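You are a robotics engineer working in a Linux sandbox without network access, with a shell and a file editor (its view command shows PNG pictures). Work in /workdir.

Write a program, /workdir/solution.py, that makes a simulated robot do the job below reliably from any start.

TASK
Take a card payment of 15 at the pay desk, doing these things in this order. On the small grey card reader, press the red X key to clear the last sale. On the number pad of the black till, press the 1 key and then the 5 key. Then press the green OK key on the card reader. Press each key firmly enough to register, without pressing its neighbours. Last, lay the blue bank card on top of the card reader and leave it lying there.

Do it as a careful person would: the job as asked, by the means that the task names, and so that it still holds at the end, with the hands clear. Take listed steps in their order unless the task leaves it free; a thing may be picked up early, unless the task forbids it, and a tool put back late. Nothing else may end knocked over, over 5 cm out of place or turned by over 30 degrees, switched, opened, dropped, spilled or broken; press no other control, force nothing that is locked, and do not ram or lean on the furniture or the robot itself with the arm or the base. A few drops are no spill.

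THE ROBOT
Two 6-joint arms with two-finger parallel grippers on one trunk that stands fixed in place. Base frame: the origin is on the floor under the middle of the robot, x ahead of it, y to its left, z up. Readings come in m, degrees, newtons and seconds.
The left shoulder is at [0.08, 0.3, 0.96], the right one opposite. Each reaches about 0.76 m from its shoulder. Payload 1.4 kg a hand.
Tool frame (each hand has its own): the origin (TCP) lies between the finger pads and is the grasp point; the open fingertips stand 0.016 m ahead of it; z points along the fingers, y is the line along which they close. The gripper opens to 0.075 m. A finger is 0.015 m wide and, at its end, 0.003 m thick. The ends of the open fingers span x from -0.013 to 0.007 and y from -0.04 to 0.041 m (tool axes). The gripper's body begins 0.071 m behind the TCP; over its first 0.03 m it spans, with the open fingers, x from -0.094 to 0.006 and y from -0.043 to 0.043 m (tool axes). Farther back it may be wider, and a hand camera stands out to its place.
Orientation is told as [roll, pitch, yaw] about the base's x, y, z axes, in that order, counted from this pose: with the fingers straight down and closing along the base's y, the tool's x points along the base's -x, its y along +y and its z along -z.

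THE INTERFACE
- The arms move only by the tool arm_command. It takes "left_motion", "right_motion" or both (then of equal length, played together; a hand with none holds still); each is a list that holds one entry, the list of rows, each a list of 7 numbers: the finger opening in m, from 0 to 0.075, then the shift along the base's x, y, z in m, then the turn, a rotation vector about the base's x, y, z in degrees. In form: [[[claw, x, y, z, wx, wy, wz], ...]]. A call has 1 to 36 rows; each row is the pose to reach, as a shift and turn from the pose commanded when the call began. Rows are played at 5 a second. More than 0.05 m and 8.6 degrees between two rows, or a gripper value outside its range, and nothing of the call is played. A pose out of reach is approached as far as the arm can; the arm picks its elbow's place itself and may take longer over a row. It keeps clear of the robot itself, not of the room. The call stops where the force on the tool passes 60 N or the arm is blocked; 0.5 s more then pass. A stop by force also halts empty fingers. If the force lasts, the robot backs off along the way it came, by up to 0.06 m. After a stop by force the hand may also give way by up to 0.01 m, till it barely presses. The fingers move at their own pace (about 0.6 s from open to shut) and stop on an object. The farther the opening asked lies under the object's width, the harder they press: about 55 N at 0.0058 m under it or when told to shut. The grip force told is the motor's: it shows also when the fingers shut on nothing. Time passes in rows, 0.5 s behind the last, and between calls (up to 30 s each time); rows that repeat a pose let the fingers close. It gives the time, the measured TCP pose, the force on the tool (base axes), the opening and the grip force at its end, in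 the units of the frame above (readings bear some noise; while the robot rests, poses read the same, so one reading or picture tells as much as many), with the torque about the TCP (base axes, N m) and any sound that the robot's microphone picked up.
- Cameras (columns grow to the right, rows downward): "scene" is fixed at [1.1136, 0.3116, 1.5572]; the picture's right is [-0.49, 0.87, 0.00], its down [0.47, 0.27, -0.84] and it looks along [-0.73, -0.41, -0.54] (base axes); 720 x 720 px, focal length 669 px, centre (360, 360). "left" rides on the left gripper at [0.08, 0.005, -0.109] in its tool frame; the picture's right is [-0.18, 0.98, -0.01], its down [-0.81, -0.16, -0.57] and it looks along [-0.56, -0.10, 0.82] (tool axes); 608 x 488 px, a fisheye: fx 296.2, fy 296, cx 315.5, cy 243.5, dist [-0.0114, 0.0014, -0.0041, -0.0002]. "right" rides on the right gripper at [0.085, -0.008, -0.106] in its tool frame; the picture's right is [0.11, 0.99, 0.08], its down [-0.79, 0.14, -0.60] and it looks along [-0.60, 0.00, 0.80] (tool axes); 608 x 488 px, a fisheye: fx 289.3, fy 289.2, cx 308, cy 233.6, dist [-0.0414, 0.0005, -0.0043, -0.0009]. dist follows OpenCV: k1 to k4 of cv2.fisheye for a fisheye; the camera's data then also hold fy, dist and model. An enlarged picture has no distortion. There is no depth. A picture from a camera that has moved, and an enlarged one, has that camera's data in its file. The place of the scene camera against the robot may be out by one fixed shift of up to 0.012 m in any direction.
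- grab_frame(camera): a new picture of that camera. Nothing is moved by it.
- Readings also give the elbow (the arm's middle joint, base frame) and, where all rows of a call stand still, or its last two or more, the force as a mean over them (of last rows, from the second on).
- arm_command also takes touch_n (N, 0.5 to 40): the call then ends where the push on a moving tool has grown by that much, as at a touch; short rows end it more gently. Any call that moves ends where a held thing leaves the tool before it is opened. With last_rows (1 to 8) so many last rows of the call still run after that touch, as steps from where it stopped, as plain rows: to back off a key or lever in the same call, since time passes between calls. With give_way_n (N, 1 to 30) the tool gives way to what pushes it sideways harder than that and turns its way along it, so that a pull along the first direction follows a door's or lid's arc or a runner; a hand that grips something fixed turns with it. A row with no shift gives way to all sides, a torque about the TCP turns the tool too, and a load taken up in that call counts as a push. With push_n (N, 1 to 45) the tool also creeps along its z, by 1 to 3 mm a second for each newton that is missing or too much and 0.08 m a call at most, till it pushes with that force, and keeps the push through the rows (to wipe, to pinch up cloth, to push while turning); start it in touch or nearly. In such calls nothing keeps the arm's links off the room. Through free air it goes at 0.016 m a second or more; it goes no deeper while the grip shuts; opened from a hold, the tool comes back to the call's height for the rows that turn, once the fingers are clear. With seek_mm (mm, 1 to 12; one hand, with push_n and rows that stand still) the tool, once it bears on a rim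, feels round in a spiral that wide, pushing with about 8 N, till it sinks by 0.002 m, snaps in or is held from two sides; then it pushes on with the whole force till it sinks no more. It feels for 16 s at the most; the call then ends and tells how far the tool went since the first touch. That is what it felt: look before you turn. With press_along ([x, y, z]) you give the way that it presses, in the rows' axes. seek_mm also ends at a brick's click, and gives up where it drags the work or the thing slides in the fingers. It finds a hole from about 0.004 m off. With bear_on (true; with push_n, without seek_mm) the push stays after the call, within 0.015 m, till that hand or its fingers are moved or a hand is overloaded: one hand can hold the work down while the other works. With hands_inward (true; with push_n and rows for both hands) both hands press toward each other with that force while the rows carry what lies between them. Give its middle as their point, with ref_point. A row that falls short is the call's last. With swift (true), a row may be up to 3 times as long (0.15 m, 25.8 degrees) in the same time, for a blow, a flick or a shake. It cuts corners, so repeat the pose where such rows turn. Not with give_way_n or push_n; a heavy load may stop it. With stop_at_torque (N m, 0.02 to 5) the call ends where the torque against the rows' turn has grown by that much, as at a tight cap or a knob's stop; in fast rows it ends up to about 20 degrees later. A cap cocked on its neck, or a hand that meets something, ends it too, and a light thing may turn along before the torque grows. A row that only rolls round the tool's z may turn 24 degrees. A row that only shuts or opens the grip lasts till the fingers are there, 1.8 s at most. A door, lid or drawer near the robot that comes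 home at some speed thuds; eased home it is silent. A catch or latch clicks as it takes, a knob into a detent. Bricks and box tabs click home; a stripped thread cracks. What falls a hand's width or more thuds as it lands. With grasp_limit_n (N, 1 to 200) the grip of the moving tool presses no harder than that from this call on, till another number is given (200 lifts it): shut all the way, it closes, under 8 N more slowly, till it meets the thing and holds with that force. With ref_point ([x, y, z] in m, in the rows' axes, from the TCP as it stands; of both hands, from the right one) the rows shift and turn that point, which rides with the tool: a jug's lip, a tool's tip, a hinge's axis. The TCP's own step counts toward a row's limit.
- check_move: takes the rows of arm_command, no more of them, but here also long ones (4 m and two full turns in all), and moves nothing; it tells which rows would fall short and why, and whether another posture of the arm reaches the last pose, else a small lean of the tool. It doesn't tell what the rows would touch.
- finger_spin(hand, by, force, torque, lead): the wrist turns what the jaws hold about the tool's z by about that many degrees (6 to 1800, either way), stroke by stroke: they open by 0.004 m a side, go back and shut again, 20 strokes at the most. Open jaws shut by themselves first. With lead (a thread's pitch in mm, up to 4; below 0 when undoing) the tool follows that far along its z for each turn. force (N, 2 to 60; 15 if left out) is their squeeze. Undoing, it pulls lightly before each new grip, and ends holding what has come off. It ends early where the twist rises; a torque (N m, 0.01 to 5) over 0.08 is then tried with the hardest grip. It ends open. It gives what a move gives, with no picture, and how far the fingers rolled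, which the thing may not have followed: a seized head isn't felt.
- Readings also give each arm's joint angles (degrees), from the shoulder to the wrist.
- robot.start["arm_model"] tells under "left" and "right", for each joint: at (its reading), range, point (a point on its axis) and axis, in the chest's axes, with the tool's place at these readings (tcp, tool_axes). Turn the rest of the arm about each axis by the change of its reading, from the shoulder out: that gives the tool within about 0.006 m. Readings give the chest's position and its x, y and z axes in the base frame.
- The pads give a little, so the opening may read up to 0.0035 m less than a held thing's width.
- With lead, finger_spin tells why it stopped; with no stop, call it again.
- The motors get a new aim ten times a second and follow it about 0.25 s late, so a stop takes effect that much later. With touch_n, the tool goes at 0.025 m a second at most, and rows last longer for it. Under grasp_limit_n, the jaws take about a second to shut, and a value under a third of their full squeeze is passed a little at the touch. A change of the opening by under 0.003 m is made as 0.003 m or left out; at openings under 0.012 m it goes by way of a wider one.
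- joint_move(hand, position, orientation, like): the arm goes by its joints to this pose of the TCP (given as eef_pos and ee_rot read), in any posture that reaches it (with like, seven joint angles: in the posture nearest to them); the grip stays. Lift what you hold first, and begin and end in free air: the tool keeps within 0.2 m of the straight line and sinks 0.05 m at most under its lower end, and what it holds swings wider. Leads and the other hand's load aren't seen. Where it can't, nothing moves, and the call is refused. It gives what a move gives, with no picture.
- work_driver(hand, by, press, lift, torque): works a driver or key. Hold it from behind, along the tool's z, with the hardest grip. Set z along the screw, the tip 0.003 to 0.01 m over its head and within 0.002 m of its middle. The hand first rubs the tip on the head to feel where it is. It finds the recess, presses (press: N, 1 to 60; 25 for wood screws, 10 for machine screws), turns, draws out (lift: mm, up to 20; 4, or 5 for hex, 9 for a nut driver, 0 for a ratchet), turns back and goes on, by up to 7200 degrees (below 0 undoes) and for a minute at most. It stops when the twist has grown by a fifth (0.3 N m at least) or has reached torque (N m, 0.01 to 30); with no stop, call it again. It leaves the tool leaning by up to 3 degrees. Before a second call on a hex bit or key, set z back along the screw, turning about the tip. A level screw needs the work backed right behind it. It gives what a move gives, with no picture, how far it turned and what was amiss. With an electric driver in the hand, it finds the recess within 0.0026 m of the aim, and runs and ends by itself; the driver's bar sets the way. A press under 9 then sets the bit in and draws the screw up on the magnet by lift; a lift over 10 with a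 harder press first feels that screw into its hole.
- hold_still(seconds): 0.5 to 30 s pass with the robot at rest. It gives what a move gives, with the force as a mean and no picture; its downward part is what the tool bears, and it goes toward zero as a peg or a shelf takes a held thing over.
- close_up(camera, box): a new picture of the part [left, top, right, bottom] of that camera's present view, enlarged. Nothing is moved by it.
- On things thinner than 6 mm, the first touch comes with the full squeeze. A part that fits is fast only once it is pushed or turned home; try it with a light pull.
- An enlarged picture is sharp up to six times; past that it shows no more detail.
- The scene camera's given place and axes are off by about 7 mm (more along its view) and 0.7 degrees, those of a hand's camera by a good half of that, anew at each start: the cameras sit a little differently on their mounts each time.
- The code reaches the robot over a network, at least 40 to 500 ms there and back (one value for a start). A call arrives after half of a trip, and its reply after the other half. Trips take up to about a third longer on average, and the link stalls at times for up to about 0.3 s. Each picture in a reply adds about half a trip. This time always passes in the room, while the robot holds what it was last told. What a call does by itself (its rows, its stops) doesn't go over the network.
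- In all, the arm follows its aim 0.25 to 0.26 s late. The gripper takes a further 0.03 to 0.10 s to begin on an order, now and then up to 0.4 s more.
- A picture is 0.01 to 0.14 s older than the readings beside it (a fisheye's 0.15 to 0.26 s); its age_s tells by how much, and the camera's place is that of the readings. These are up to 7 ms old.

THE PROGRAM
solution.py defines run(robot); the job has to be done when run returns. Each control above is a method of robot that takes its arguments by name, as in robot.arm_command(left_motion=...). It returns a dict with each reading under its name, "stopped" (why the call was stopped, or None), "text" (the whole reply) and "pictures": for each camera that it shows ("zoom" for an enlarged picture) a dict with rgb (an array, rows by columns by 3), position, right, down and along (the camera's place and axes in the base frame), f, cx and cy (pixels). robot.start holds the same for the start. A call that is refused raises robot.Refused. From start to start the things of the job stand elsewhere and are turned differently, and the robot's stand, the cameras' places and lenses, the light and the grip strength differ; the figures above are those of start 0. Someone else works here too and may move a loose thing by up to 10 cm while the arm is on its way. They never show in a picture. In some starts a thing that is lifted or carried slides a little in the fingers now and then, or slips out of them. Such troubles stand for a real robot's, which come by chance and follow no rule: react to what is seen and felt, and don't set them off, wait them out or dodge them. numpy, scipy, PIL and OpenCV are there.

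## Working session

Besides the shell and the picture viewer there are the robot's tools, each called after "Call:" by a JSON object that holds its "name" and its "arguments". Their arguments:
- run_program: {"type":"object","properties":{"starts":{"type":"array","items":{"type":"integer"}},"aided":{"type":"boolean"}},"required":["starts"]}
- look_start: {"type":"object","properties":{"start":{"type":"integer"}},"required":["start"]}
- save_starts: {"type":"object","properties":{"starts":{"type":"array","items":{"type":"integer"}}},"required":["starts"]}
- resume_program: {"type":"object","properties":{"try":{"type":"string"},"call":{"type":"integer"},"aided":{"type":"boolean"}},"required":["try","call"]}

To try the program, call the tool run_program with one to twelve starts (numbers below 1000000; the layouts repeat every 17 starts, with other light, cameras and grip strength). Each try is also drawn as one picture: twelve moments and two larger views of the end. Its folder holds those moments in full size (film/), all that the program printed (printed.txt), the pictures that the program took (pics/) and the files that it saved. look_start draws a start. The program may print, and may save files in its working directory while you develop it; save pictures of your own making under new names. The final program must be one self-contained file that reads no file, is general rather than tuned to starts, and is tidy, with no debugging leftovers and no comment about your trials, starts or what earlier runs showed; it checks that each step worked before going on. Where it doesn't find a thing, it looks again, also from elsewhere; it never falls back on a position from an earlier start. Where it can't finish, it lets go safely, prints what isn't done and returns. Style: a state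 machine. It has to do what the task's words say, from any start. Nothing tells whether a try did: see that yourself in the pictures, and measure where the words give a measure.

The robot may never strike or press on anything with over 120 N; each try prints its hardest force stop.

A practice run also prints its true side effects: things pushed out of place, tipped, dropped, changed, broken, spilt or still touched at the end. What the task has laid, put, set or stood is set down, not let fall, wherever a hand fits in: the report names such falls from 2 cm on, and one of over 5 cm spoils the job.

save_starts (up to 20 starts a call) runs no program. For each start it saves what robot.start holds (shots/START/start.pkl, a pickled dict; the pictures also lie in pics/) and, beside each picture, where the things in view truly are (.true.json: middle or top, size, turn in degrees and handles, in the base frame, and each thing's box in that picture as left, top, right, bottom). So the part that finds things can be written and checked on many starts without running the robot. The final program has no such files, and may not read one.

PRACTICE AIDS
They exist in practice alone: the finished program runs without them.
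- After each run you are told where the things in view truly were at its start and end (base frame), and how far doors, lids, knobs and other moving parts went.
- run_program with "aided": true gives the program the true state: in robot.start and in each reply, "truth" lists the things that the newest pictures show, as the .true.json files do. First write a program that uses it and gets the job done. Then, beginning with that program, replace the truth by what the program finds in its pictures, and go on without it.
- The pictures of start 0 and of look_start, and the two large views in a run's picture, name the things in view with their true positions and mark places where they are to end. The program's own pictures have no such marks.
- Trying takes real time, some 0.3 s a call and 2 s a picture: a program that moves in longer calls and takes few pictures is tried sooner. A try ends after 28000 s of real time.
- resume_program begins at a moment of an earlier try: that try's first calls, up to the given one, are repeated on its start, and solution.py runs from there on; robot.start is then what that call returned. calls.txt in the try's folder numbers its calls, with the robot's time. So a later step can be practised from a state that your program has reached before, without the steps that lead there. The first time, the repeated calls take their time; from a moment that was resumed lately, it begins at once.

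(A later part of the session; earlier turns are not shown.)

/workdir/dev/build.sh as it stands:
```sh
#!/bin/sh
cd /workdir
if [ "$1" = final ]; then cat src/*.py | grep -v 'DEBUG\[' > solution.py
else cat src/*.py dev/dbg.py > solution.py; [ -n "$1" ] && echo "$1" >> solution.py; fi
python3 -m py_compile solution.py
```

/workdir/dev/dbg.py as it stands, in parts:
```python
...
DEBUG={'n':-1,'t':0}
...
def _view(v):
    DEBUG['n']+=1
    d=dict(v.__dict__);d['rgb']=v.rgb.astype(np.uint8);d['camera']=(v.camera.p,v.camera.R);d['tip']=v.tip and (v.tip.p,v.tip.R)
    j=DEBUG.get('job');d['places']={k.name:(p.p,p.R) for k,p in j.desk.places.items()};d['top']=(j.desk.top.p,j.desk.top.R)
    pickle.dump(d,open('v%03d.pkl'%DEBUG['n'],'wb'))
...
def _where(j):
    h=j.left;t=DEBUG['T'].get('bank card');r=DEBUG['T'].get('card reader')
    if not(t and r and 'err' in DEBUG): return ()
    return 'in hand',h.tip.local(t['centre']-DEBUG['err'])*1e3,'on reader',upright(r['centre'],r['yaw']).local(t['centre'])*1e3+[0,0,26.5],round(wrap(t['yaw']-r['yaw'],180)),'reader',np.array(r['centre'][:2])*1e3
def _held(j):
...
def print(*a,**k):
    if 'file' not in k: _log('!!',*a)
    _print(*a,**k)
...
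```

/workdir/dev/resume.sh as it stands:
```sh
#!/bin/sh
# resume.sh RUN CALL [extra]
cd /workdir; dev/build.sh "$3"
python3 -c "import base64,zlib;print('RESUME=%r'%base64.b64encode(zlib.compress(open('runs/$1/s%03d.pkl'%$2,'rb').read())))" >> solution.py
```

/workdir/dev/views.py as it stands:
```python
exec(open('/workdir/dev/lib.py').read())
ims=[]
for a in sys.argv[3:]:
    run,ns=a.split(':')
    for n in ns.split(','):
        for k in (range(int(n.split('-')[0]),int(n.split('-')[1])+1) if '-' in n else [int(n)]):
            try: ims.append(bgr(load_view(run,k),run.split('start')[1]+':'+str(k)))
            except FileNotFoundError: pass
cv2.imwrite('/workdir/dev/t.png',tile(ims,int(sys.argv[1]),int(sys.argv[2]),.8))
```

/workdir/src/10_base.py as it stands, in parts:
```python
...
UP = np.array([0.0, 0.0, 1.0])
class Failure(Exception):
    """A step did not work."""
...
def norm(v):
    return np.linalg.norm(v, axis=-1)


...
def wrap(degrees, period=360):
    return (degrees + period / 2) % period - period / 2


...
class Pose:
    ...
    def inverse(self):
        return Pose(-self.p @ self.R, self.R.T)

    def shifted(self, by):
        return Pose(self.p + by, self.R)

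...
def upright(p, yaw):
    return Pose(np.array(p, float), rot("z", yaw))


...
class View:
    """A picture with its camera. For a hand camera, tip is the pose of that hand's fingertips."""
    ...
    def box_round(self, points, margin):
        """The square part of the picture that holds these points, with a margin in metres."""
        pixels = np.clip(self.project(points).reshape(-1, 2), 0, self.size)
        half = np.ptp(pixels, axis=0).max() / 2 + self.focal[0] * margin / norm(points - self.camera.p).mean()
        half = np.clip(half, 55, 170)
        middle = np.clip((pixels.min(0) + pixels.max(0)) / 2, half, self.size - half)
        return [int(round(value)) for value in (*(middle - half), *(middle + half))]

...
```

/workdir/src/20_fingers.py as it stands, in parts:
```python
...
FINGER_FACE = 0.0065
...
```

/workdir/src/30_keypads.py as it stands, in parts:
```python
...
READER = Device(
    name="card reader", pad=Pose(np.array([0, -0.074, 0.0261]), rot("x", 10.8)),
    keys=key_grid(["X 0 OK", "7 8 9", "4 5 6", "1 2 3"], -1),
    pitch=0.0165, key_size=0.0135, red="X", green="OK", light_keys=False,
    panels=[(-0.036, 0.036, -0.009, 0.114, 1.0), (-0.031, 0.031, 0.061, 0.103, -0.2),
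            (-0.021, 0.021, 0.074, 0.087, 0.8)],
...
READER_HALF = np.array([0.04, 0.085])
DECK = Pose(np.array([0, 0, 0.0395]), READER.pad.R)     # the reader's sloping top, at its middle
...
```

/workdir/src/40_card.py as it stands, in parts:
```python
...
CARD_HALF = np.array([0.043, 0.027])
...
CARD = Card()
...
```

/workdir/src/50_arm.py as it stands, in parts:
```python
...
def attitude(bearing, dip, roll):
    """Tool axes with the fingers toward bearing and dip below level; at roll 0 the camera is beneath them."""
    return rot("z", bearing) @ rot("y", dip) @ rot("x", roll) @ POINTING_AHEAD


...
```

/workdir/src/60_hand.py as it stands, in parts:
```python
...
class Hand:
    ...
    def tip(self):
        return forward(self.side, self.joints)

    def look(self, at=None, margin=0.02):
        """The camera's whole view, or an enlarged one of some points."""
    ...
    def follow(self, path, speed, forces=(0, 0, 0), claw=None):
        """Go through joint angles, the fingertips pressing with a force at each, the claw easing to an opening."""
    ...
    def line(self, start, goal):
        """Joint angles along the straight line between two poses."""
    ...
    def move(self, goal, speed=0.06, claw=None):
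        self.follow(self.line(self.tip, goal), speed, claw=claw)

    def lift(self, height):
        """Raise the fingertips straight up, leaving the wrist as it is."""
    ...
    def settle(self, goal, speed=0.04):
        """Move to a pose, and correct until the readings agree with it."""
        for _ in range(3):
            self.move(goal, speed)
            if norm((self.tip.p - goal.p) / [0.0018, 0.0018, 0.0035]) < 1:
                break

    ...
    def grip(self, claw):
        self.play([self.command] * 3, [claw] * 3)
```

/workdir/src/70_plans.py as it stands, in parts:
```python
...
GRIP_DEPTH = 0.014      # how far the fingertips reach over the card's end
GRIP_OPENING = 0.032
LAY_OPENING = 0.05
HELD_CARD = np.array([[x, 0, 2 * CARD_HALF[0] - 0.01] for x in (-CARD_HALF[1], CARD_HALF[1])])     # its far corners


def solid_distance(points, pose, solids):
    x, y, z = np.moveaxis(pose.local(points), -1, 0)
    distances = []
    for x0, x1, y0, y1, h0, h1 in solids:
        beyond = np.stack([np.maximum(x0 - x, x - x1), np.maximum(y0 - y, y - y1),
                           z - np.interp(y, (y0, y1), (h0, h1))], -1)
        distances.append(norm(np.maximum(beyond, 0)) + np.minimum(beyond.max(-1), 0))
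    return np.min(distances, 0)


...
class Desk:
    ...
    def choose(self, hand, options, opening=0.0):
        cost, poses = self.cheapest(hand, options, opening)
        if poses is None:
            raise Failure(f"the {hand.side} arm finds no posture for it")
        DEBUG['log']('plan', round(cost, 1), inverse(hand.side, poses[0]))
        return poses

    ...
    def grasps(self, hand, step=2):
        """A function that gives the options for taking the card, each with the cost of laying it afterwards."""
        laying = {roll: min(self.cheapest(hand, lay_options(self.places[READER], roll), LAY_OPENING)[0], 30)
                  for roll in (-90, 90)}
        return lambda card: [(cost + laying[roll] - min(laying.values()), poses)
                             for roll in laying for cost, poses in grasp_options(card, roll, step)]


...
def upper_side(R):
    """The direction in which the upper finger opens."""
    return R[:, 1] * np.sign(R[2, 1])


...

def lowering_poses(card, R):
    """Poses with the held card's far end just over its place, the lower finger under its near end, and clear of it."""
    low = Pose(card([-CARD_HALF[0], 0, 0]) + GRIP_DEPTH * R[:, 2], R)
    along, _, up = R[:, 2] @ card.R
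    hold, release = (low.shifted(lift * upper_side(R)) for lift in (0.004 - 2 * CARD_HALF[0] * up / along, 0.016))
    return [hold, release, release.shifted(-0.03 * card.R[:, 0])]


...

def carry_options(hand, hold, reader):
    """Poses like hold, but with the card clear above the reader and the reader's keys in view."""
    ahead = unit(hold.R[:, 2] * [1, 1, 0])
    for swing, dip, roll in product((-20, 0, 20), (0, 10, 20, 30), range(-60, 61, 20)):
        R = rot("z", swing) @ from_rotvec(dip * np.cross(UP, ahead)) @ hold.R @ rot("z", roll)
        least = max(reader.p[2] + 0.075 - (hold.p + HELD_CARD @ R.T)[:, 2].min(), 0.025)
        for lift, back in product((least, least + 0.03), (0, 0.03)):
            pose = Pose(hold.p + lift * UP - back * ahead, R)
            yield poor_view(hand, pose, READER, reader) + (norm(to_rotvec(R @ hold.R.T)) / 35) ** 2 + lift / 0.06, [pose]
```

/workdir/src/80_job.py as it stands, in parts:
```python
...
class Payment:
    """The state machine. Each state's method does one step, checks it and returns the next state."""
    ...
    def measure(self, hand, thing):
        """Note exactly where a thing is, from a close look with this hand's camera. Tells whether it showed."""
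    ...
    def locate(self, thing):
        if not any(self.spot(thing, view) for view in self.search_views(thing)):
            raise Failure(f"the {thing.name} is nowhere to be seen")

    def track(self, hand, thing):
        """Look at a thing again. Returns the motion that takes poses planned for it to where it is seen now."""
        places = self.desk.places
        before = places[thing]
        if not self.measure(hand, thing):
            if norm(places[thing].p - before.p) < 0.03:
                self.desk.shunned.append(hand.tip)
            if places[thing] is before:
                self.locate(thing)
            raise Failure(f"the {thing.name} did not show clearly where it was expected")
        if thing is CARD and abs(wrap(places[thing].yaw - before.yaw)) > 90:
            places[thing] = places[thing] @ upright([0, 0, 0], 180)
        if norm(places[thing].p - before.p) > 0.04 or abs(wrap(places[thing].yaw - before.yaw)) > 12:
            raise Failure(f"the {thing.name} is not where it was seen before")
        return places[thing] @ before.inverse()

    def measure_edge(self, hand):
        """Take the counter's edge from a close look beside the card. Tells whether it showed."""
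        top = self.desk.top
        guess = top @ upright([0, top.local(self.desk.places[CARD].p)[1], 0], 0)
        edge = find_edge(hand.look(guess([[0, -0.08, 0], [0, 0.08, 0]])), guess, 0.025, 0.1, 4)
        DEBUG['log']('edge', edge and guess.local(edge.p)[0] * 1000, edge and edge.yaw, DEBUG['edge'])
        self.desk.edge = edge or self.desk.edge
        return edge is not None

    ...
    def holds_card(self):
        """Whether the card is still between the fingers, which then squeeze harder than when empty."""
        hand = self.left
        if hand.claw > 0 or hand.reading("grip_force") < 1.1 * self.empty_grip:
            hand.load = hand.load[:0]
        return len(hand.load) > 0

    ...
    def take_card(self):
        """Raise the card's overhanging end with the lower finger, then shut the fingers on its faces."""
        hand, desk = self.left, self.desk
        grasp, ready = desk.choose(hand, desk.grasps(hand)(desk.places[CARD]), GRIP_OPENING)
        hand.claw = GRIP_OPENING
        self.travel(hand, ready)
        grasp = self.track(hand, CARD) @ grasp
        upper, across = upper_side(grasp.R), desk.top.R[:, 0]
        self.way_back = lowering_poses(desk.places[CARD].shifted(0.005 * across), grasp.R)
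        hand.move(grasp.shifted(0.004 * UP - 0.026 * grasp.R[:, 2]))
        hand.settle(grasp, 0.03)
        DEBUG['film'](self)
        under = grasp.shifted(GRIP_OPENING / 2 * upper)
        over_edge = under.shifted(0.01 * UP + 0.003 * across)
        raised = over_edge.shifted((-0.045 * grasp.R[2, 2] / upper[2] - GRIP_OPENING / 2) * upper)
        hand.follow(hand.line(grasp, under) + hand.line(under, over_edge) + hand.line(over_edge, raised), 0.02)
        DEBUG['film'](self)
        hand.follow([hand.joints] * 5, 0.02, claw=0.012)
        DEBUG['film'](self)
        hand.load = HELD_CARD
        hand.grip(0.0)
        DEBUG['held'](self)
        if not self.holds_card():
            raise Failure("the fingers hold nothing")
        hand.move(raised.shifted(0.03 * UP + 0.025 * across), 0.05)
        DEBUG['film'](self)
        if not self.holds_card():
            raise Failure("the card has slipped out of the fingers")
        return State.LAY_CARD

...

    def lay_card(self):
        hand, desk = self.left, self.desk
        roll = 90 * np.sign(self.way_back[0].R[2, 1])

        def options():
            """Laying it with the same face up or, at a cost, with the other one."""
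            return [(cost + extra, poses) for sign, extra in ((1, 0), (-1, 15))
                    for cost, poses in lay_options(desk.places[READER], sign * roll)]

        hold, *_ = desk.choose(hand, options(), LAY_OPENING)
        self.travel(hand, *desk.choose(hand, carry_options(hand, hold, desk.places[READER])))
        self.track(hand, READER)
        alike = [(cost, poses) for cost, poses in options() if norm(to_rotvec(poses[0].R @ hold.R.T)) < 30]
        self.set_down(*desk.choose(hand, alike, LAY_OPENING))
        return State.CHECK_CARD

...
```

Call:
{"name": "run_program", "arguments": {"starts": [0,1,13], "aided": true}}

```text
start 0: the program ran to its end; ended at 498 s after 307 calls; force stops 0; side effects: none; picture: runs/017_start0/film.png
truly, at the start (base frame, m): card reader cancel key middle [0.557, -0.003, 0.924], slid to -0.0 (shut 0.0, open 0.002); till one key middle [0.65, -0.27, 1.061], slid to -0.0 (shut 0.0, open 0.002); till five key middle [0.672, -0.295, 1.068], slid to -0.0 (shut 0.0, open 0.002); card reader enter key middle [0.563, 0.029, 0.924], slid to -0.0 (shut 0.0, open 0.002); bank card middle [0.565, 0.144, 0.9], turned -175.0 degrees; card reader middle [0.488, 0.027, 0.926], turned 79.0 degrees; salad token middle [0.461, 0.325, 0.902], turned -66.0 degrees; salad token middle [0.532, 0.382, 0.902], turned -169.0 degrees; salad token middle [0.506, 0.444, 0.902], turned -104.0 degrees; salad token middle [0.506, 0.517, 0.902], turned -148.0 degrees; card reader five key middle [0.528, 0.019, 0.93], slid to -0.0 (shut 0.0, open 0.002); salad token middle [0.428, 0.629, 0.902], turned -131.0 degrees; till cash key middle [0.623, -0.414, 1.053], slid to -0.0 (shut 0.0, open 0.002); index card middle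 [0.603, 0.526, 0.901], turned -46.0 degrees
truly, at the end (base frame, m): card reader cancel key middle [0.556, -0.003, 0.924], slid to -0.0 (shut 0.0, open 0.002); till one key middle [0.65, -0.27, 1.061], slid to -0.0 (shut 0.0, open 0.002); till five key middle [0.672, -0.295, 1.068], slid to -0.0 (shut 0.0, open 0.002); card reader enter key middle [0.562, 0.03, 0.924], slid to -0.0 (shut 0.0, open 0.002); bank card middle [0.575, 0.114, 0.9], turned 59.0 degrees; card reader middle [0.487, 0.028, 0.926], turned 79.0 degrees; salad token middle [0.461, 0.325, 0.902], turned -66.0 degrees; salad token middle [0.506, 0.444, 0.902], turned -104.0 degrees; salad token middle [0.506, 0.517, 0.902], turned -148.0 degrees; salad token middle [0.532, 0.382, 0.902], turned -169.0 degrees; till cash key middle [0.623, -0.414, 1.053], slid to -0.0 (shut 0.0, open 0.002); index card middle [0.603, 0.526, 0.901], turned -46.0 degrees; till void key middle [0.691, -0.416, 1.075], slid to -0.0 (shut 0.0, open 0.002)
truly, parts that move: card reader cancel key slides from 0 (shut) to 2 (open) mm: -0 at the start, -0 to -0 on the way, -0 at the end; till one key slides from 0 (shut) to 2 (open) mm: -0 at the start, -0 to -0 on the way, -0 at the end; till five key slides from 0 (shut) to 2 (open) mm: -0 at the start, -0 to -0 on the way, -0 at the end; card reader enter key slides from 0 (shut) to 2 (open) mm: -0 at the start, -0 to 2 on the way, -0 at the end; card reader five key slides from 0 (shut) to 2 (open) mm: -0 at the start, -0 to -0 on the way, -0 at the end; till cash key slides from 0 (shut) to 2 (open) mm: -0 at the start, -0 to -0 on the way, -0 at the end; till void key slides from 0 (shut) to 2 (open) mm: -0 at the start, -0 to -0 on the way, -0 at the end;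 till cash drawer slides from 0 (shut) to 300 (open) mm: 0 at the start, 0 to 0 on the way, 0 at the end
Trouble while checking that the card lies on the card reader: the card does not show on the card reader
Trouble while checking that the card lies on the card reader: the card does not show on the card reader
Not done: checking that the card lies on the card reader

start 1: the program ran to its end; ended at 182 s after 116 calls; force stops 0; side effects: none; picture: runs/017_start1/film.png
truly, at the start (base frame, m): card reader cancel key middle [0.387, 0.107, 0.919], slid to -0.0 (shut 0.0, open 0.002); till one key middle [0.602, -0.317, 1.055], slid to -0.0 (shut 0.0, open 0.002); till five key middle [0.623, -0.342, 1.063], slid to -0.0 (shut 0.0, open 0.002); card reader enter key middle [0.375, 0.077, 0.919], slid to -0.0 (shut 0.0, open 0.002); bank card middle [0.521, 0.287, 0.895], turned -110.0 degrees; card reader middle [0.449, 0.065, 0.921], turned -112.0 degrees; salad token middle [0.38, 0.432, 0.897], turned -19.0 degrees; salad token middle [0.472, 0.336, 0.897], turned -77.0 degrees; salad token middle [0.471, 0.4, 0.897], turned -115.0 degrees; card reader five key middle [0.411, 0.08, 0.925], slid to -0.0 (shut 0.0, open 0.002); salad token middle [0.393, 0.518, 0.897], turned -150.0 degrees; salad token middle [0.487, 0.469, 0.897], turned 172.0 degrees; till cash key middle [0.57, -0.459, 1.048], slid to -0.0 (shut 0.0, open 0.002); till void key middle [0.639, -0.464, 1.07], slid to -0.0 (shut 0.0, open 0.002); index card middle [0.585, 0.575, 0.895], turned -97.0 degrees; till cash drawer middle [0.625, -0.344, 0.931], slid to 0.0 (shut 0.0, open 0.3)
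truly, at the end (base frame, m): card reader cancel key middle [0.387, 0.107, 0.919], slid to -0.0 (shut 0.0, open 0.002); till one key middle [0.602, -0.317, 1.055], slid to -0.0 (shut 0.0, open 0.002); till five key middle [0.623, -0.342, 1.063], slid to -0.0 (shut 0.0, open 0.002); card reader enter key middle [0.375, 0.077, 0.919], slid to -0.0 (shut 0.0, open 0.002); bank card middle [0.339, 0.369, 0.895], turned 171.0 degrees; card reader middle [0.449, 0.065, 0.921], turned -112.0 degrees; salad token middle [0.38, 0.432, 0.897], turned -19.0 degrees; salad token middle [0.393, 0.518, 0.897], turned -150.0 degrees; salad token middle [0.471, 0.4, 0.897], turned -115.0 degrees; salad token middle [0.487, 0.469, 0.897], turned 172.0 degrees; salad token middle [0.472, 0.336, 0.897], turned -77.0 degrees; till cash key middle [0.57, -0.459, 1.048], slid to -0.0 (shut 0.0, open 0.002); till void key middle [0.639, -0.464, 1.07], slid to -0.0 (shut 0.0, open 0.002); index card middle [0.585, 0.575, 0.895], turned -97.0 degrees; till cash drawer middle [0.625, -0.344, 0.931], slid to 0.0 (shut 0.0, open 0.3); card reader five key middle [0.411, 0.08, 0.925], slid to -0.0 (shut 0.0, open 0.002)
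truly, parts that move: card reader cancel key slides from 0 (shut) to 2 (open) mm: -0 at the start, -0 to -0 on the way, -0 at the end; till one key slides from 0 (shut) to 2 (open) mm: -0 at the start, -0 to -0 on the way, -0 at the end; till five key slides from 0 (shut) to 2 (open) mm: -0 at the start, -0 to -0 on the way, -0 at the end; card reader enter key slides from 0 (shut) to 2 (open) mm: -0 at the start, -0 to 2 on the way, -0 at the end; card reader five key slides from 0 (shut) to 2 (open) mm: -0 at the start, -0 to -0 on the way, -0 at the end; till cash key slides from 0 (shut) to 2 (open) mm: -0 at the start, -0 to -0 on the way, -0 at the end; till void key slides from 0 (shut) to 2 (open) mm: -0 at the start, -0 to -0 on the way, -0 at the end; till cash drawer slides from 0 (shut) to 300 (open) mm: 0 at the start, 0 to 0 on the way, 0 at the end
Trouble while pressing OK on the card reader: the card reader is not where it was seen before
Trouble while picking up the card: the bank card did not show clearly where it was expected
Trouble while picking up the card: the bank card did not show clearly where it was expected
Not done: picking up the card; laying the card on the card reader; checking that the card lies on the card reader

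start 13: the program ran to its end; ended at 233 s after 130 calls; force stops 0; side effects: none; picture: runs/017_start13/film.png
truly, at the start (base frame, m): card reader cancel key middle [0.54, 0.091, 0.934], slid to -0.0 (shut 0.0, open 0.002); till one key middle [0.663, -0.315, 1.07], slid to -0.0 (shut 0.0, open 0.002); till five key middle [0.685, -0.34, 1.077], slid to -0.0 (shut 0.0, open 0.002); card reader enter key middle [0.535, 0.058, 0.934], slid to -0.0 (shut 0.0, open 0.002); bank card middle [0.46, 0.07, 0.91], turned 8.0 degrees; card reader middle [0.61, 0.062, 0.936], turned -100.0 degrees; salad token middle [0.446, 0.35, 0.912], turned 8.0 degrees; salad token middle [0.433, 0.461, 0.912], turned -12.0 degrees; salad token middle [0.515, 0.373, 0.912], turned 137.0 degrees; salad token middle [0.434, 0.556, 0.912], turned -118.0 degrees; index card middle [0.603, 0.393, 0.91], turned -88.0 degrees; salad token middle [0.497, 0.552, 0.912], turned 170.0 degrees; grow kit middle [0.51, -0.19, 0.626], turned -93.0 degrees; card reader five key middle [0.569, 0.069, 0.94], slid to -0.0 (shut 0.0, open 0.002); bags drawer middle [0.541, 0.527, 0.713], slid to 0.0341 (shut 0.0, open 0.334); cotton wrapping cloth middle [0.584, 0.376, 0.653], its own corners [[0.464, 0.504, 0.654], [0.455, 0.265, 0.653], [0.696, 0.254, 0.654], [0.705, 0.492, 0.653]], 100% lying open
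truly, at the end (base frame, m): card reader cancel key middle [0.543, 0.089, 0.934], slid to -0.0 (shut 0.0, open 0.002); till one key middle [0.663, -0.315, 1.07], slid to -0.0 (shut 0.0, open 0.002); till five key middle [0.685, -0.34, 1.077], slid to -0.0 (shut 0.0, open 0.002); card reader enter key middle [0.538, 0.057, 0.934], slid to -0.0 (shut 0.0, open 0.002); bank card middle [0.596, 0.068, 0.945], turned -81.0 degrees; card reader middle [0.613, 0.061, 0.936], turned -99.0 degrees; salad token middle [0.433, 0.461, 0.912], turned -12.0 degrees; salad token middle [0.446, 0.35, 0.912], turned 8.0 degrees; salad token middle [0.434, 0.556, 0.912], turned -118.0 degrees; salad token middle [0.515, 0.373, 0.912], turned 137.0 degrees; salad token middle [0.497, 0.552, 0.912], turned 170.0 degrees; till cash key middle [0.637, -0.459, 1.063], slid to -0.0 (shut 0.0, open 0.002); index card middle [0.603, 0.393, 0.91], turned -88.0 degrees
truly, parts that move: card reader cancel key slides from 0 (shut) to 2 (open) mm: -0 at the start, -0 to -0 on the way, -0 at the end; till one key slides from 0 (shut) to 2 (open) mm: -0 at the start, -0 to -0 on the way, -0 at the end; till five key slides from 0 (shut) to 2 (open) mm: -0 at the start, -0 to -0 on the way, -0 at the end; card reader enter key slides from 0 (shut) to 2 (open) mm: -0 at the start, -0 to 2 on the way, -0 at the end; card reader five key slides from 0 (shut) to 2 (open) mm: -0 at the start, -0 to -0 on the way, -0 at the end; bags drawer slides from 0 (shut) to 334 (open) mm: 34.1 at the start, 34.1 to 34.1 on the way, 34.1 at the end; till cash key slides from 0 (shut) to 2 (open) mm: -0 at the start, -0 to -0 on the way, -0 at the end; till cash drawer slides from 0 (shut) to 300 (open) mm: 0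 at the start, 0 to 0 on the way, 0 at the end
The payment is taken and the card lies on the card reader.
```

```bash
cd /workdir && for s in 0 1 13; do echo == $s; grep -E "film|held|!!|stroke end|(TAKE|LAY)_CARD|pressed" runs/017_start$s/log.txt | cut -c1-125 | head -27; done
```

```text
== 0
 32.6   pressed 1 [ 3.7 -1.5 -5. ] [-0.6 -0.5  6.5]
 53.9 stroke end [ 1.8 -0.6  2.3] [8.9, 3.7, 1.6]
 67.3 stroke end [ 0.9 -0.3  2.4] [12.1, 5.5, 0.7]
 83.9 stroke end [-0.2  0.2  2.9] [13.0, 6.2, 4.2, 4.1, 2.2, -0.1]
 98.8 stroke end [ 1.9 -0.7  3.4] [14.0, 13.0, 9.1, 5.6, 2.0]
111.2 stroke end [ 1.4 -0.7  2.5] [12.6, 7.3, 0.0]
124.8 stroke end [ 1.1 -0.6  2.2] [12.6, 6.6, 4.6, 2.8, 1.3]
137.4 stroke end [ 1.4 -0.5  2.7] [12.2, 7.0, 4.2, 1.4]
140.6 == TAKE_CARD call 96
153.2   film v20 in hand [-0.7 17.2 25.4] on reader [ 94.1 144.6   0.5] -81 reader [487.  28.]
156.6   film v21 in hand [ 0.1 -5.8 29.1] on reader [ 96.1 139.9   8.5] -82 reader [487.  28.]
158.5   film v22 in hand [-0.   0.4 30.7] on reader [ 96.8 136.   13.5] -81 reader [487.  28.]
159.9   held 0.0 52.5 42.1 in hand [-0.6  0.6 31.3] dip 23 lag [1.3 0.4 3.2]
162.1   film v23 in hand [-1.  -0.1 30.6] on reader [ 99.6 111.1  43.5] -82 reader [487.  28.]
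162.1 == LAY_CARD call 109
175.7   held 0.0 52.3 42.1 in hand [ 1.1 -0.2 32.7] dip 20 lag [ 0.9 -0.4  4.2]
175.7   film v25 in hand [ 1.1 -0.2 32.7] on reader [ 18.1 -19.9  48.5] 32 reader [487.  28.]
177.3   film v26 in hand [ 2.4 -4.  33. ] on reader [ 19.1 -19.7  44.5] 32 reader [487.  28.]
179.0   film v27 in hand [ 98.1 -30.5   7.5] on reader [102.4 -70.8   5.5] -29 reader [487.  28.]
181.2   film v28 in hand [ 98.5 -27.5  37.8] on reader [103.6 -71.6   0.5] -29 reader [487.  28.]
194.8 !! Trouble while checking that the card lies on the card reader: the card does not show on the card reader
215.4 stroke end [-0.3 -0.3  2.4] [10.4, 6.9, 2.3, -0.2]
229.2 stroke end [ 1.  -0.6  2.6] [10.6, 5.6, 1.2]
243.5 stroke end [ 2.2 -0.7  2.9] [9.2, 5.6, 2.1, 1.7]
257.9 stroke end [ 0.5 -0.9  2.8] [10.2, 7.2, 4.2, 0.3]
270.9 stroke end [1.6 0.2 2.2] [9.7, 8.3, 2.8, 1.6]
282.8 stroke end [ 2.3 -0.7  2.4] [9.1, 5.0, 2.0]
== 1
 26.9 !! Trouble while pressing OK on the card reader: the card reader is not where it was seen before
 37.4   pressed 1 [-0.3  1.1 -3.4] [-1.4  1.4  6.8]
 65.1 stroke end [2.4 0.9 2.4] [6.3, 3.9, 3.1, 1.7]
 79.3 stroke end [ 1.2 -0.1  1.9] [8.0, 4.1, 1.1]
 91.7 stroke end [ 1.4 -0.9  1.2] [2.7, 1.6]
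105.7 stroke end [ 1.3 -0.3  1.5] [4.8, 3.0, 1.3]
118.5 stroke end [1.6 0.1 1.8] [2.4, 1.0]
129.7 stroke end [-0.5  1.6  1.5] [3.4, 1.7]
143.4 stroke end [0.4 0.5 1.5] [9.4, 4.5, 2.8, 0.7]
146.8 == TAKE_CARD call 95
152.7 !! Trouble while picking up the card: the bank card did not show clearly where it was expected
162.8 == TAKE_CARD call 105
169.3 !! Trouble while picking up the card: the bank card did not show clearly where it was expected
182.2 !! Not done: picking up the card; laying the card on the card reader; checking that the card lies on the card reader
== 13
 51.6   pressed 1 [ 3.  -1.  -4.8] [0.  0.  8.1]
 76.0 stroke end [ 0.2 -0.9  2.8] [11.4, 8.0, 2.8, 0.8]
 91.4 stroke end [ 0.5 -1.7  2.3] [5.4, 2.5, 1.8]
107.9 stroke end [ 2.7 -1.5  3.4] [10.5, 10.3, 3.7, 0.6]
123.5 stroke end [ 1.8 -1.4  2.1] [5.1, 3.3, 1.4]
138.7 stroke end [ 2.4 -2.4  2.7] [6.8, 4.2, 1.9]
152.6 stroke end [ 2.7 -1.5  2.8] [5.1, 1.8]
167.5 stroke end [1.5 0.6 2.4] [5.8, 5.7, 3.4, 1.5]
171.0 == TAKE_CARD call 101
182.5   film v24 in hand [ -0.2 -21.9  24.1] on reader [-185.5 -273.4    0.5] 82 reader [613.  61.]
187.0   film v25 in hand [ 2.9  5.  29.3] on reader [-184.  -264.    11.5] 82 reader [613.  61.]
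189.3   film v26 in hand [ 3.2 -0.7 31.5] on reader [-183.8 -258.9   15.5] 82 reader [613.  61.]
191.3   held 0.0 57.3 43.1 in hand [ 3.6  0.4 31.4] dip 30 lag [ 2.7 -0.7  5.1]
193.5   film v27 in hand [ 2.3  1.6 30.2] on reader [-186.4 -236.1   41.5] 81 reader [613.  61.]
193.5 == LAY_CARD call 113
207.3   held 0.0 57.1 43.1 in hand [ 3.3 -1.2 34.7] dip 18 lag [-1.6 -0.3  4.3]
207.3   film v29 in hand [ 3.3 -1.2 34.7] on reader [ -2.4 -16.6  56.5] 22 reader [613.  61.]
210.1   film v30 in hand [ 5.   5.2 35. ] on reader [ -3.3 -17.7  50.5] 22 reader [613.  61.]
213.8   film v31 in hand [ 8.1 -6.5 37.2] on reader [ -4.3 -17.9  35.5] 18 reader [613.  61.]
217.0   film v32 in hand [  7.9 -21.3  65.3] on reader [ -4.3 -17.9  35.5] 18 reader [613.  61.]
233.0 !! The payment is taken and the card lies on the card reader.
```

```bash
cd /workdir && cat > dev/e1.py <<'E'
def _snap(j):
    r=j.desk.places[READER];w=DEBUG.setdefault('whole',None) or View(j.robot.grab_frame(camera="scene")["pictures"]["scene"]);DEBUG['whole']=w
    v=View(j.robot.close_up(camera="scene",box=w.box_round(r.p+.04*UP,0.07))["pictures"]["zoom"]);_view(v)
    j.left.look(j.left.tip([0,0,.025]),.06)
    t=DEBUG['T']['bank card'];print('v%d'%DEBUG['n'],*_where(j)[:5],'tilt',t['tilt'],t['foot_top_z'],round(j.left.opening,4))
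def set_down(self,hold,release,clear):
    hand=self.left
    hand.move(hold.shifted(0.02*UP));hand.settle(hold,0.03);_snap(self)
    with suppress(Failure): hand.grip(0.012)
    hand.load=hand.load[:0];_snap(self)
    for s in np.arange(1,7)/6:
        hand.follow([inverse('left',hold.shifted(s*(release.p-hold.p)))],0.012,claw=0.012+s*(LAY_OPENING-0.012));_snap(self)
Payment.set_down=set_down
MAIN=lambda j:j.lay_card()
E
dev/resume.sh 017_start0 109 "$(cat dev/e1.py)"; sed -n 108,110p runs/017_start0/calls.txt
```

```text
108 162.1 s arm_command
109 162.2 s close_up
110 168.4 s arm_command
```

Call:
{"name": "resume_program", "arguments": {"try": "017_start0", "call": 109, "aided": true}}

```text
start 0: the program ran to its end; ended at 187 s after 28 calls; force stops 0; side effects: none; picture: runs/018_start0/film.png
truly, at the start (base frame, m): card reader cancel key middle [0.557, -0.003, 0.924], slid to -0.0 (shut 0.0, open 0.002); till one key middle [0.65, -0.27, 1.061], slid to -0.0 (shut 0.0, open 0.002); till five key middle [0.672, -0.295, 1.068], slid to -0.0 (shut 0.0, open 0.002); card reader enter key middle [0.563, 0.029, 0.924], slid to -0.0 (shut 0.0, open 0.002); bank card middle [0.565, 0.144, 0.9], turned -175.0 degrees; card reader middle [0.488, 0.027, 0.926], turned 79.0 degrees; salad token middle [0.461, 0.325, 0.902], turned -66.0 degrees; salad token middle [0.532, 0.382, 0.902], turned -169.0 degrees; salad token middle [0.506, 0.444, 0.902], turned -104.0 degrees; salad token middle [0.506, 0.517, 0.902], turned -148.0 degrees; card reader five key middle [0.528, 0.019, 0.93], slid to -0.0 (shut 0.0, open 0.002); salad token middle [0.428, 0.629, 0.902], turned -131.0 degrees; till cash key middle [0.623, -0.414, 1.053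], slid to -0.0 (shut 0.0, open 0.002); index card middle [0.603, 0.526, 0.901], turned -46.0 degrees
truly, at the end (base frame, m): card reader cancel key middle [0.556, -0.003, 0.924], slid to -0.0 (shut 0.0, open 0.002); till one key middle [0.65, -0.27, 1.061], slid to -0.0 (shut 0.0, open 0.002); till five key middle [0.672, -0.295, 1.068], slid to -0.0 (shut 0.0, open 0.002); card reader enter key middle [0.562, 0.03, 0.924], slid to -0.0 (shut 0.0, open 0.002); bank card middle [0.577, 0.112, 0.9], turned 49.0 degrees; card reader middle [0.487, 0.028, 0.926], turned 79.0 degrees; card reader five key middle [0.527, 0.02, 0.93], slid to -0.0 (shut 0.0, open 0.002); salad token middle [0.461, 0.325, 0.902], turned -66.0 degrees; salad token middle [0.532, 0.382, 0.902], turned -169.0 degrees; rubber stamp middle [0.769, 0.209, 0.939], turned -80.0 degrees; grow kit middle [0.496, 0.051, 0.617], turned -139.0 degrees; salad token middle [0.506, 0.444, 0.902], turned -104.0 degrees; till cash key middle [0.623, -0.414, 1.053], slid to -0.0 (shut 0.0, open 0.002); grow kit middle [0.52, -0.083, 0.617], turned -69.0 degrees; ink pad middle [0.782, 0.387, 0.908], turned -100.0 degrees; till cash drawer middle [0.674, -0.296, 0.936], slid to 0.0 (shut 0.0, open 0.3)
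truly, parts that move: card reader cancel key slides from 0 (shut) to 2 (open) mm: -0 at the start, -0 to -0 on the way, -0 at the end; till one key slides from 0 (shut) to 2 (open) mm: -0 at the start, -0 to -0 on the way, -0 at the end; till five key slides from 0 (shut) to 2 (open) mm: -0 at the start, -0 to -0 on the way, -0 at the end; card reader enter key slides from 0 (shut) to 2 (open) mm: -0 at the start, -0 to 2 on the way, -0 at the end; card reader five key slides from 0 (shut) to 2 (open) mm: -0 at the start, -0 to -0 on the way, -0 at the end; till cash key slides from 0 (shut) to 2 (open) mm: -0 at the start, -0 to -0 on the way, -0 at the end; till void key slides from 0 (shut) to 2 (open) mm: -0 at the start, -0 to -0 on the way, -0 at the end; till cash drawer slides from 0 (shut) to 300 (open) mm: 0 at the start, 0 to 0 on the way, 0 at the end
v2 in hand [ 1.4 -0.  31.8] on reader [ 19.1 -19.7  49.5] 31 tilt 22 [0.93, 0.968] 0.0
v4 in hand [ 1.9 -4.2 33. ] on reader [ 18.9 -18.7  44.5] 32 tilt 19 [0.928, 0.961] 0.0119
v6 in hand [ 1.4 -5.4 33.8] on reader [ 18.9 -18.7  43.5] 32 tilt 18 [0.928, 0.959] 0.018
v8 in hand [ 1.9 -7.1 34.9] on reader [ 18.9 -18.7  41.5] 33 tilt 15 [0.928, 0.955] 0.0248
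v10 in hand [ 3.  -5.1 35.7] on reader [ 18.9 -18.7  38.5] 34 tilt 11 [0.928, 0.948] 0.0306
v12 in hand [ 3.4 -7.4 37.1] on reader [ 19.1 -19.7  36.5] 33 tilt 10 [0.928, 0.945] 0.0377
v14 in hand [ 2.9 -6.7 36.4] on reader [ 20.1 -19.5  35.5] 32 tilt 12 [0.929, 0.941] 0.0439
v16 in hand [ 98.  -36.   12.7] on reader [ 99.6 -72.3   0.5] -30 tilt 0 [0.9, 0.901] 0.0503
```

```bash
cd /workdir && python3 dev/views.py 4 450 018_start0:9,11,13,15,10,12,14,16; tail -12 runs/018_start0/calls.txt
```

```text
126 182.3 s arm_command
127 182.4 s close_up
128 182.5 s close_up
129 183.8 s arm_command
130 183.9 s close_up
131 184.0 s close_up
132 185.3 s arm_command
133 185.4 s close_up
134 185.6 s close_up
135 186.8 s arm_command
136 186.9 s close_up
137 187.1 s close_up
```

View /workdir/dev/t.png

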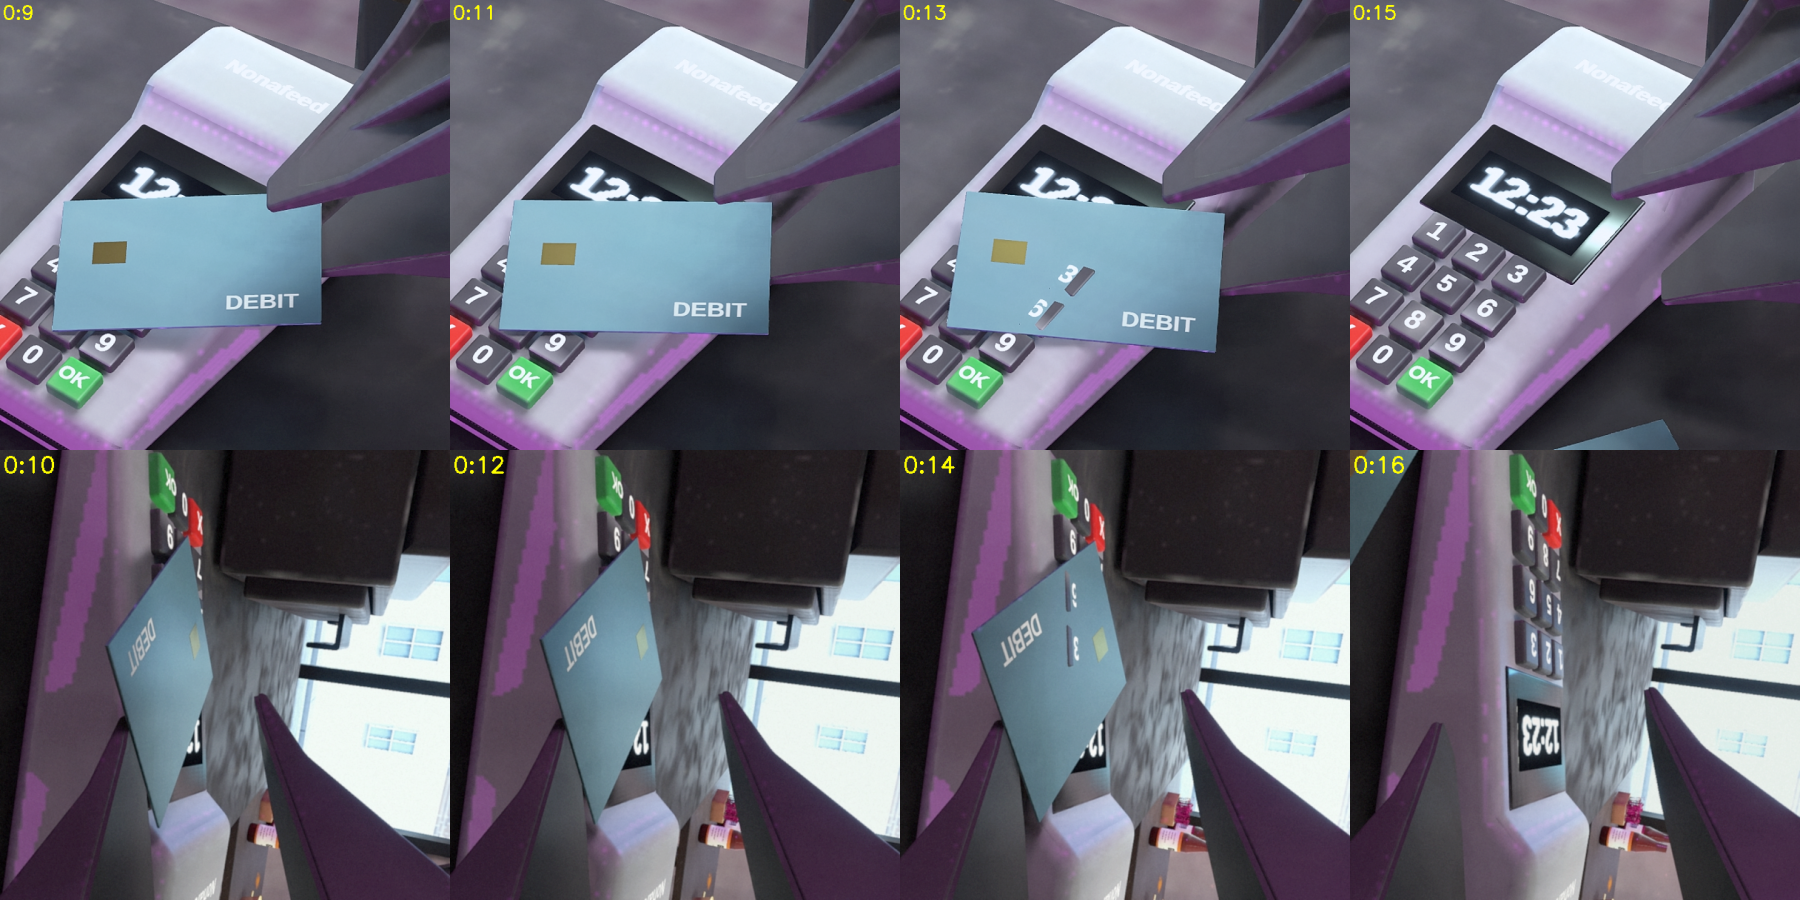

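```bash
cd /workdir && for r in 017_start0 017_start1 017_start13 016_start19 016_start1; do echo $r; grep -E "measure bank|TAKE_CARD" runs/$r/log.txt | grep -B1 -A1 TAKE | grep measure | cut -c27-90 | paste - -; done; grep -A4 TAKE runs/017_start1/log.txt | cut -c1-100; python3 dev/views.py 4 400 017_start1:22-23 017_start0:19 017_start13:23
```

```text
017_start0
v17 [348.2 149.2 898.4] 0 1.0	v19 [346.6 154.8 902. ] 0 0.92
v40 [347.6 140.9 900.6] 2 1.0	v42 [347.4 143.8 902.9] 2 0.97
v66 [344.8 175.4 901.3] 13 1.0	v68 [346.7 177.8 903.4] 13 0.92
017_start1
v22 [319.5 370.9 894.8] -10 1.0	v26 None None 0.0
v28 [320.1 369.9 893.7] 170 1.0	v32 None None 0.0
017_start13
v21 [367.4 289.4 904.1] -15 1.0	v23 [365.  290.3 905.1] -16 0.84
016_start19
v15 [321.5 196.2 901.9] -6 1.0	v17 [321.6 198.8 903.6] -7 0.97
016_start1
v19 [317.7 357.  895. ] 2 1.0	v21 [318.8 354.3 893.6] 3 0.94
v28 [329.2 379.  895. ] 3 1.0	v30 [329.3 377.2 893.6] 3 0.89
v37 [317.9 379.7 894.9] -5 1.0	v39 [317.3 377.3 893.7] -5 0.81
146.8 == TAKE_CARD call 95
146.8 plan 3.9 [ 63.7 -13.4 165.9  -5.  -61.2 -36.1]
152.7   spot bank card v24 None None 0.0
152.7   spot bank card v26 None None 0.0
152.7   measure bank card v26 None None 0.0
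--
162.8 == TAKE_CARD call 105
162.8 plan 7.6 [ 63.4 -12.8 165.9  -5.5 -61.2 -36. ]
169.3   spot bank card v30 None None 0.0
169.3   spot bank card v32 None None 0.0
169.3   measure bank card v32 None None 0.0
```

View /workdir/dev/t.png

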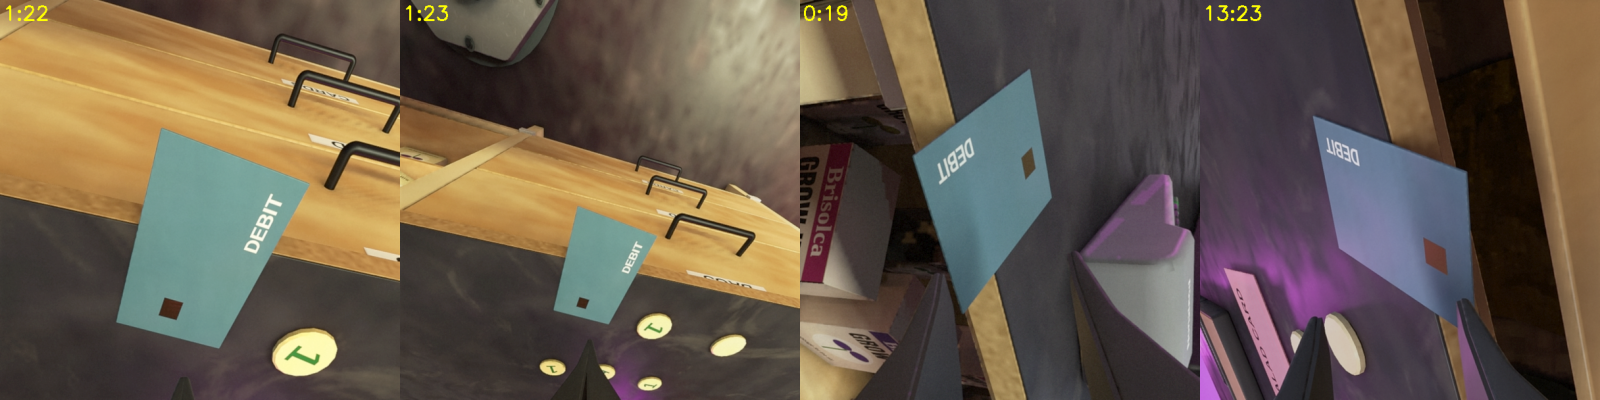

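```bash
cd /workdir && python3 dev/views.py 3 400 017_start1:24-26
```

```text
(no output)
```

View /workdir/dev/t.png

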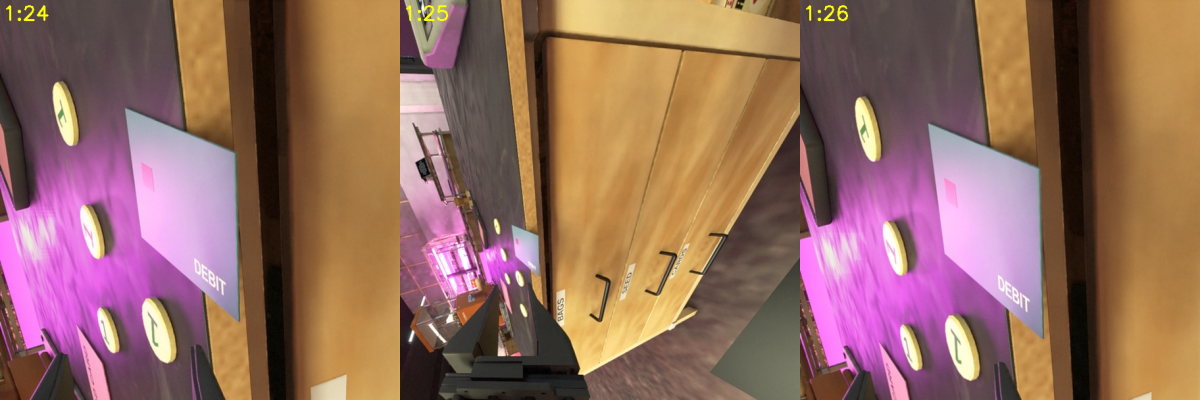

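```bash
cd /workdir && cat > dev/sub.py <<'E'
def sub(f,a,b):
    f='/workdir/'+f;s=open(f).read();assert s.count(a)==1,(f,a,s.count(a));open(f,'w').write(s.replace(a,b))
def between(f,a,z,b):
    f='/workdir/'+f;s=open(f).read();i=s.index(a);j=s.index(z,i);open(f,'w').write(s[:i]+b+s[j:])
E
python3 - <<'E'
exec(open('/workdir/dev/sub.py').read())
between('src/70_plans.py','GRIP_OPENING = ','\n\ndef solid_distance','''GRIP_OPENING = 0.032
HELD_LENGTH = 0.076     # how far the held card stands out beyond the fingertips
HELD_CARD = np.array([[x, 0, HELD_LENGTH] for x in (-CARD_HALF[1], CARD_HALF[1])])
''')
between('src/70_plans.py','def lowering_poses','def carry_options','''def lowering_poses(card, dip, roll, way_out):
    """Poses that set the held card down in a place, its far end first.

    The lower finger then lets the near end down, steeply enough not to drag it, backs out and sinks away."""
    R, steep = (card.R @ attitude(0, angle, roll) for angle in (dip, max(dip, 26)))
    hold = Pose(card([CARD_HALF[0], 0, 0.003]) - HELD_LENGTH * R[:, 2], R)
    low = Pose(card([CARD_HALF[0] - HELD_LENGTH, 0, 0.003]) + GRIP_OPENING / 2 * upper_side(steep), steep)
    return [hold, low, low.shifted(card.R @ [-way_out, 0, 0]), low.shifted(card.R @ [-way_out - 0.02, 0, -0.01])]


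def lay_options(reader, roll):
    """Poses for laying the card across the reader's middle, below the hump at its upper end."""
    for side, skew, dip in product((1, -1), range(-45, 46, 5), (14, 18, 22, 26, 32)):
        cos, sin = np.cos(np.radians(skew)), abs(np.sin(np.radians(skew)))
        up_slope = min(0.026 - CARD_HALF[1] * cos - CARD_HALF[0] * sin, -0.011)
        card = reader @ DECK @ upright([-0.003 * side, up_slope, 0], skew + 180 * (side < 0))
        way_out = (READER_HALF[0] + FINGER_FACE * sin) / cos + CARD_HALF[0] - HELD_LENGTH
        yield (skew / 18) ** 2 + ((dip - 14) / 8) ** 2, lowering_poses(card, dip, roll, way_out)


''')
sub('src/70_plans.py','LAY_OPENING','GRIP_OPENING')
between('src/80_job.py','    def track(','    def measure_edge','''    def track(self, hand, thing):
        """Look at a thing again, which has to show about where it was."""
        places = self.desk.places
        before = places[thing]
        if not self.measure(hand, thing):
            if norm(places[thing].p - before.p) < 0.03:
                self.desk.shunned.append(hand.tip)
            if places[thing] is before:
                self.locate(thing)
            raise Failure(f"the {thing.name} did not show clearly where it was expected")
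        self.confirm_place(thing, before)

    def confirm_place(self, thing, before):
        places = self.desk.places
        if thing is CARD and abs(wrap(places[thing].yaw - before.yaw)) > 90:
            places[thing] = places[thing] @ upright([0, 0, 0], 180)
        if norm(places[thing].p - before.p) > 0.04 or abs(wrap(places[thing].yaw - before.yaw)) > 12:
            raise Failure(f"the {thing.name} is not where it was seen before")

''')
sub('src/80_job.py','''        grasp, ready = desk.choose(hand, desk.grasps(hand)(desk.places[CARD]), GRIP_OPENING)
''','''        card = desk.places[CARD]
        grasp, ready = desk.choose(hand, desk.grasps(hand)(card), GRIP_OPENING)
''')
sub('src/80_job.py','''        grasp = self.track(hand, CARD) @ grasp
''','''        if self.measure(hand, CARD):        # from this low, glare may hide it
            self.confirm_place(CARD, card)
            grasp, card = desk.places[CARD] @ card.inverse() @ grasp, desk.places[CARD]
''')
sub('src/80_job.py','''lowering_poses(desk.places[CARD].shifted(0.005 * across), grasp.R)''','''lowering_poses(card.shifted(0.01 * across), 34, 90 * np.sign(grasp.R[2, 1]), 0.005)''')
between('src/80_job.py','    def set_down','    def lay_card','''    def set_down(self, hold, low, out, clear):
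        """Rest the held card's far end, let its near end down with the lower finger, and draw back."""
        hand = self.left
        down, back = hand.line(hold, low), hand.line(low, out) + hand.line(out, clear)
        hand.move(hold.shifted(0.02 * UP))
        hand.settle(hold, 0.03)
        DEBUG['held'](self)
        DEBUG['film'](self)
        if not self.holds_card():
            raise Failure("the card has slipped out of the fingers")
        with suppress(Failure):
            hand.grip(0.012)
        hand.load = hand.load[:0]
        DEBUG['film'](self)
        hand.follow(down, 0.025, claw=GRIP_OPENING)
        DEBUG['film'](self)
        hand.follow(back, 0.03)
        DEBUG['film'](self)
        hand.lift(0.06)

''')
s=open('/workdir/src/80_job.py').read().replace('LAY_OPENING','GRIP_OPENING');open('/workdir/src/80_job.py','w').write(s)
sub('dev/dbg.py',"round(wrap(t['yaw']-r['yaw'],180)),'reader'","round(wrap(t['yaw']-r['yaw'],180)),'tilt',t['tilt'],'reader'")
E
cat > dev/e1.py <<'E'
def _snap(j):
    r=j.desk.places[READER];w=DEBUG.setdefault('whole',None) or View(j.robot.grab_frame(camera="scene")["pictures"]["scene"]);DEBUG['whole']=w
    v=View(j.robot.close_up(camera="scene",box=w.box_round(r.p+.04*UP,0.07))["pictures"]["zoom"]);_view(v)
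    j.left.look(j.left.tip([0,0,.025]),.06)
    print('v%d'%DEBUG['n'],*_where(j),round(j.left.opening,4))
DEBUG['film']=_snap
MAIN=lambda j:(j.lay_card(),_snap(j))
E
dev/resume.sh 017_start0 109 "$(cat dev/e1.py)"
```

```text
(no output)
```

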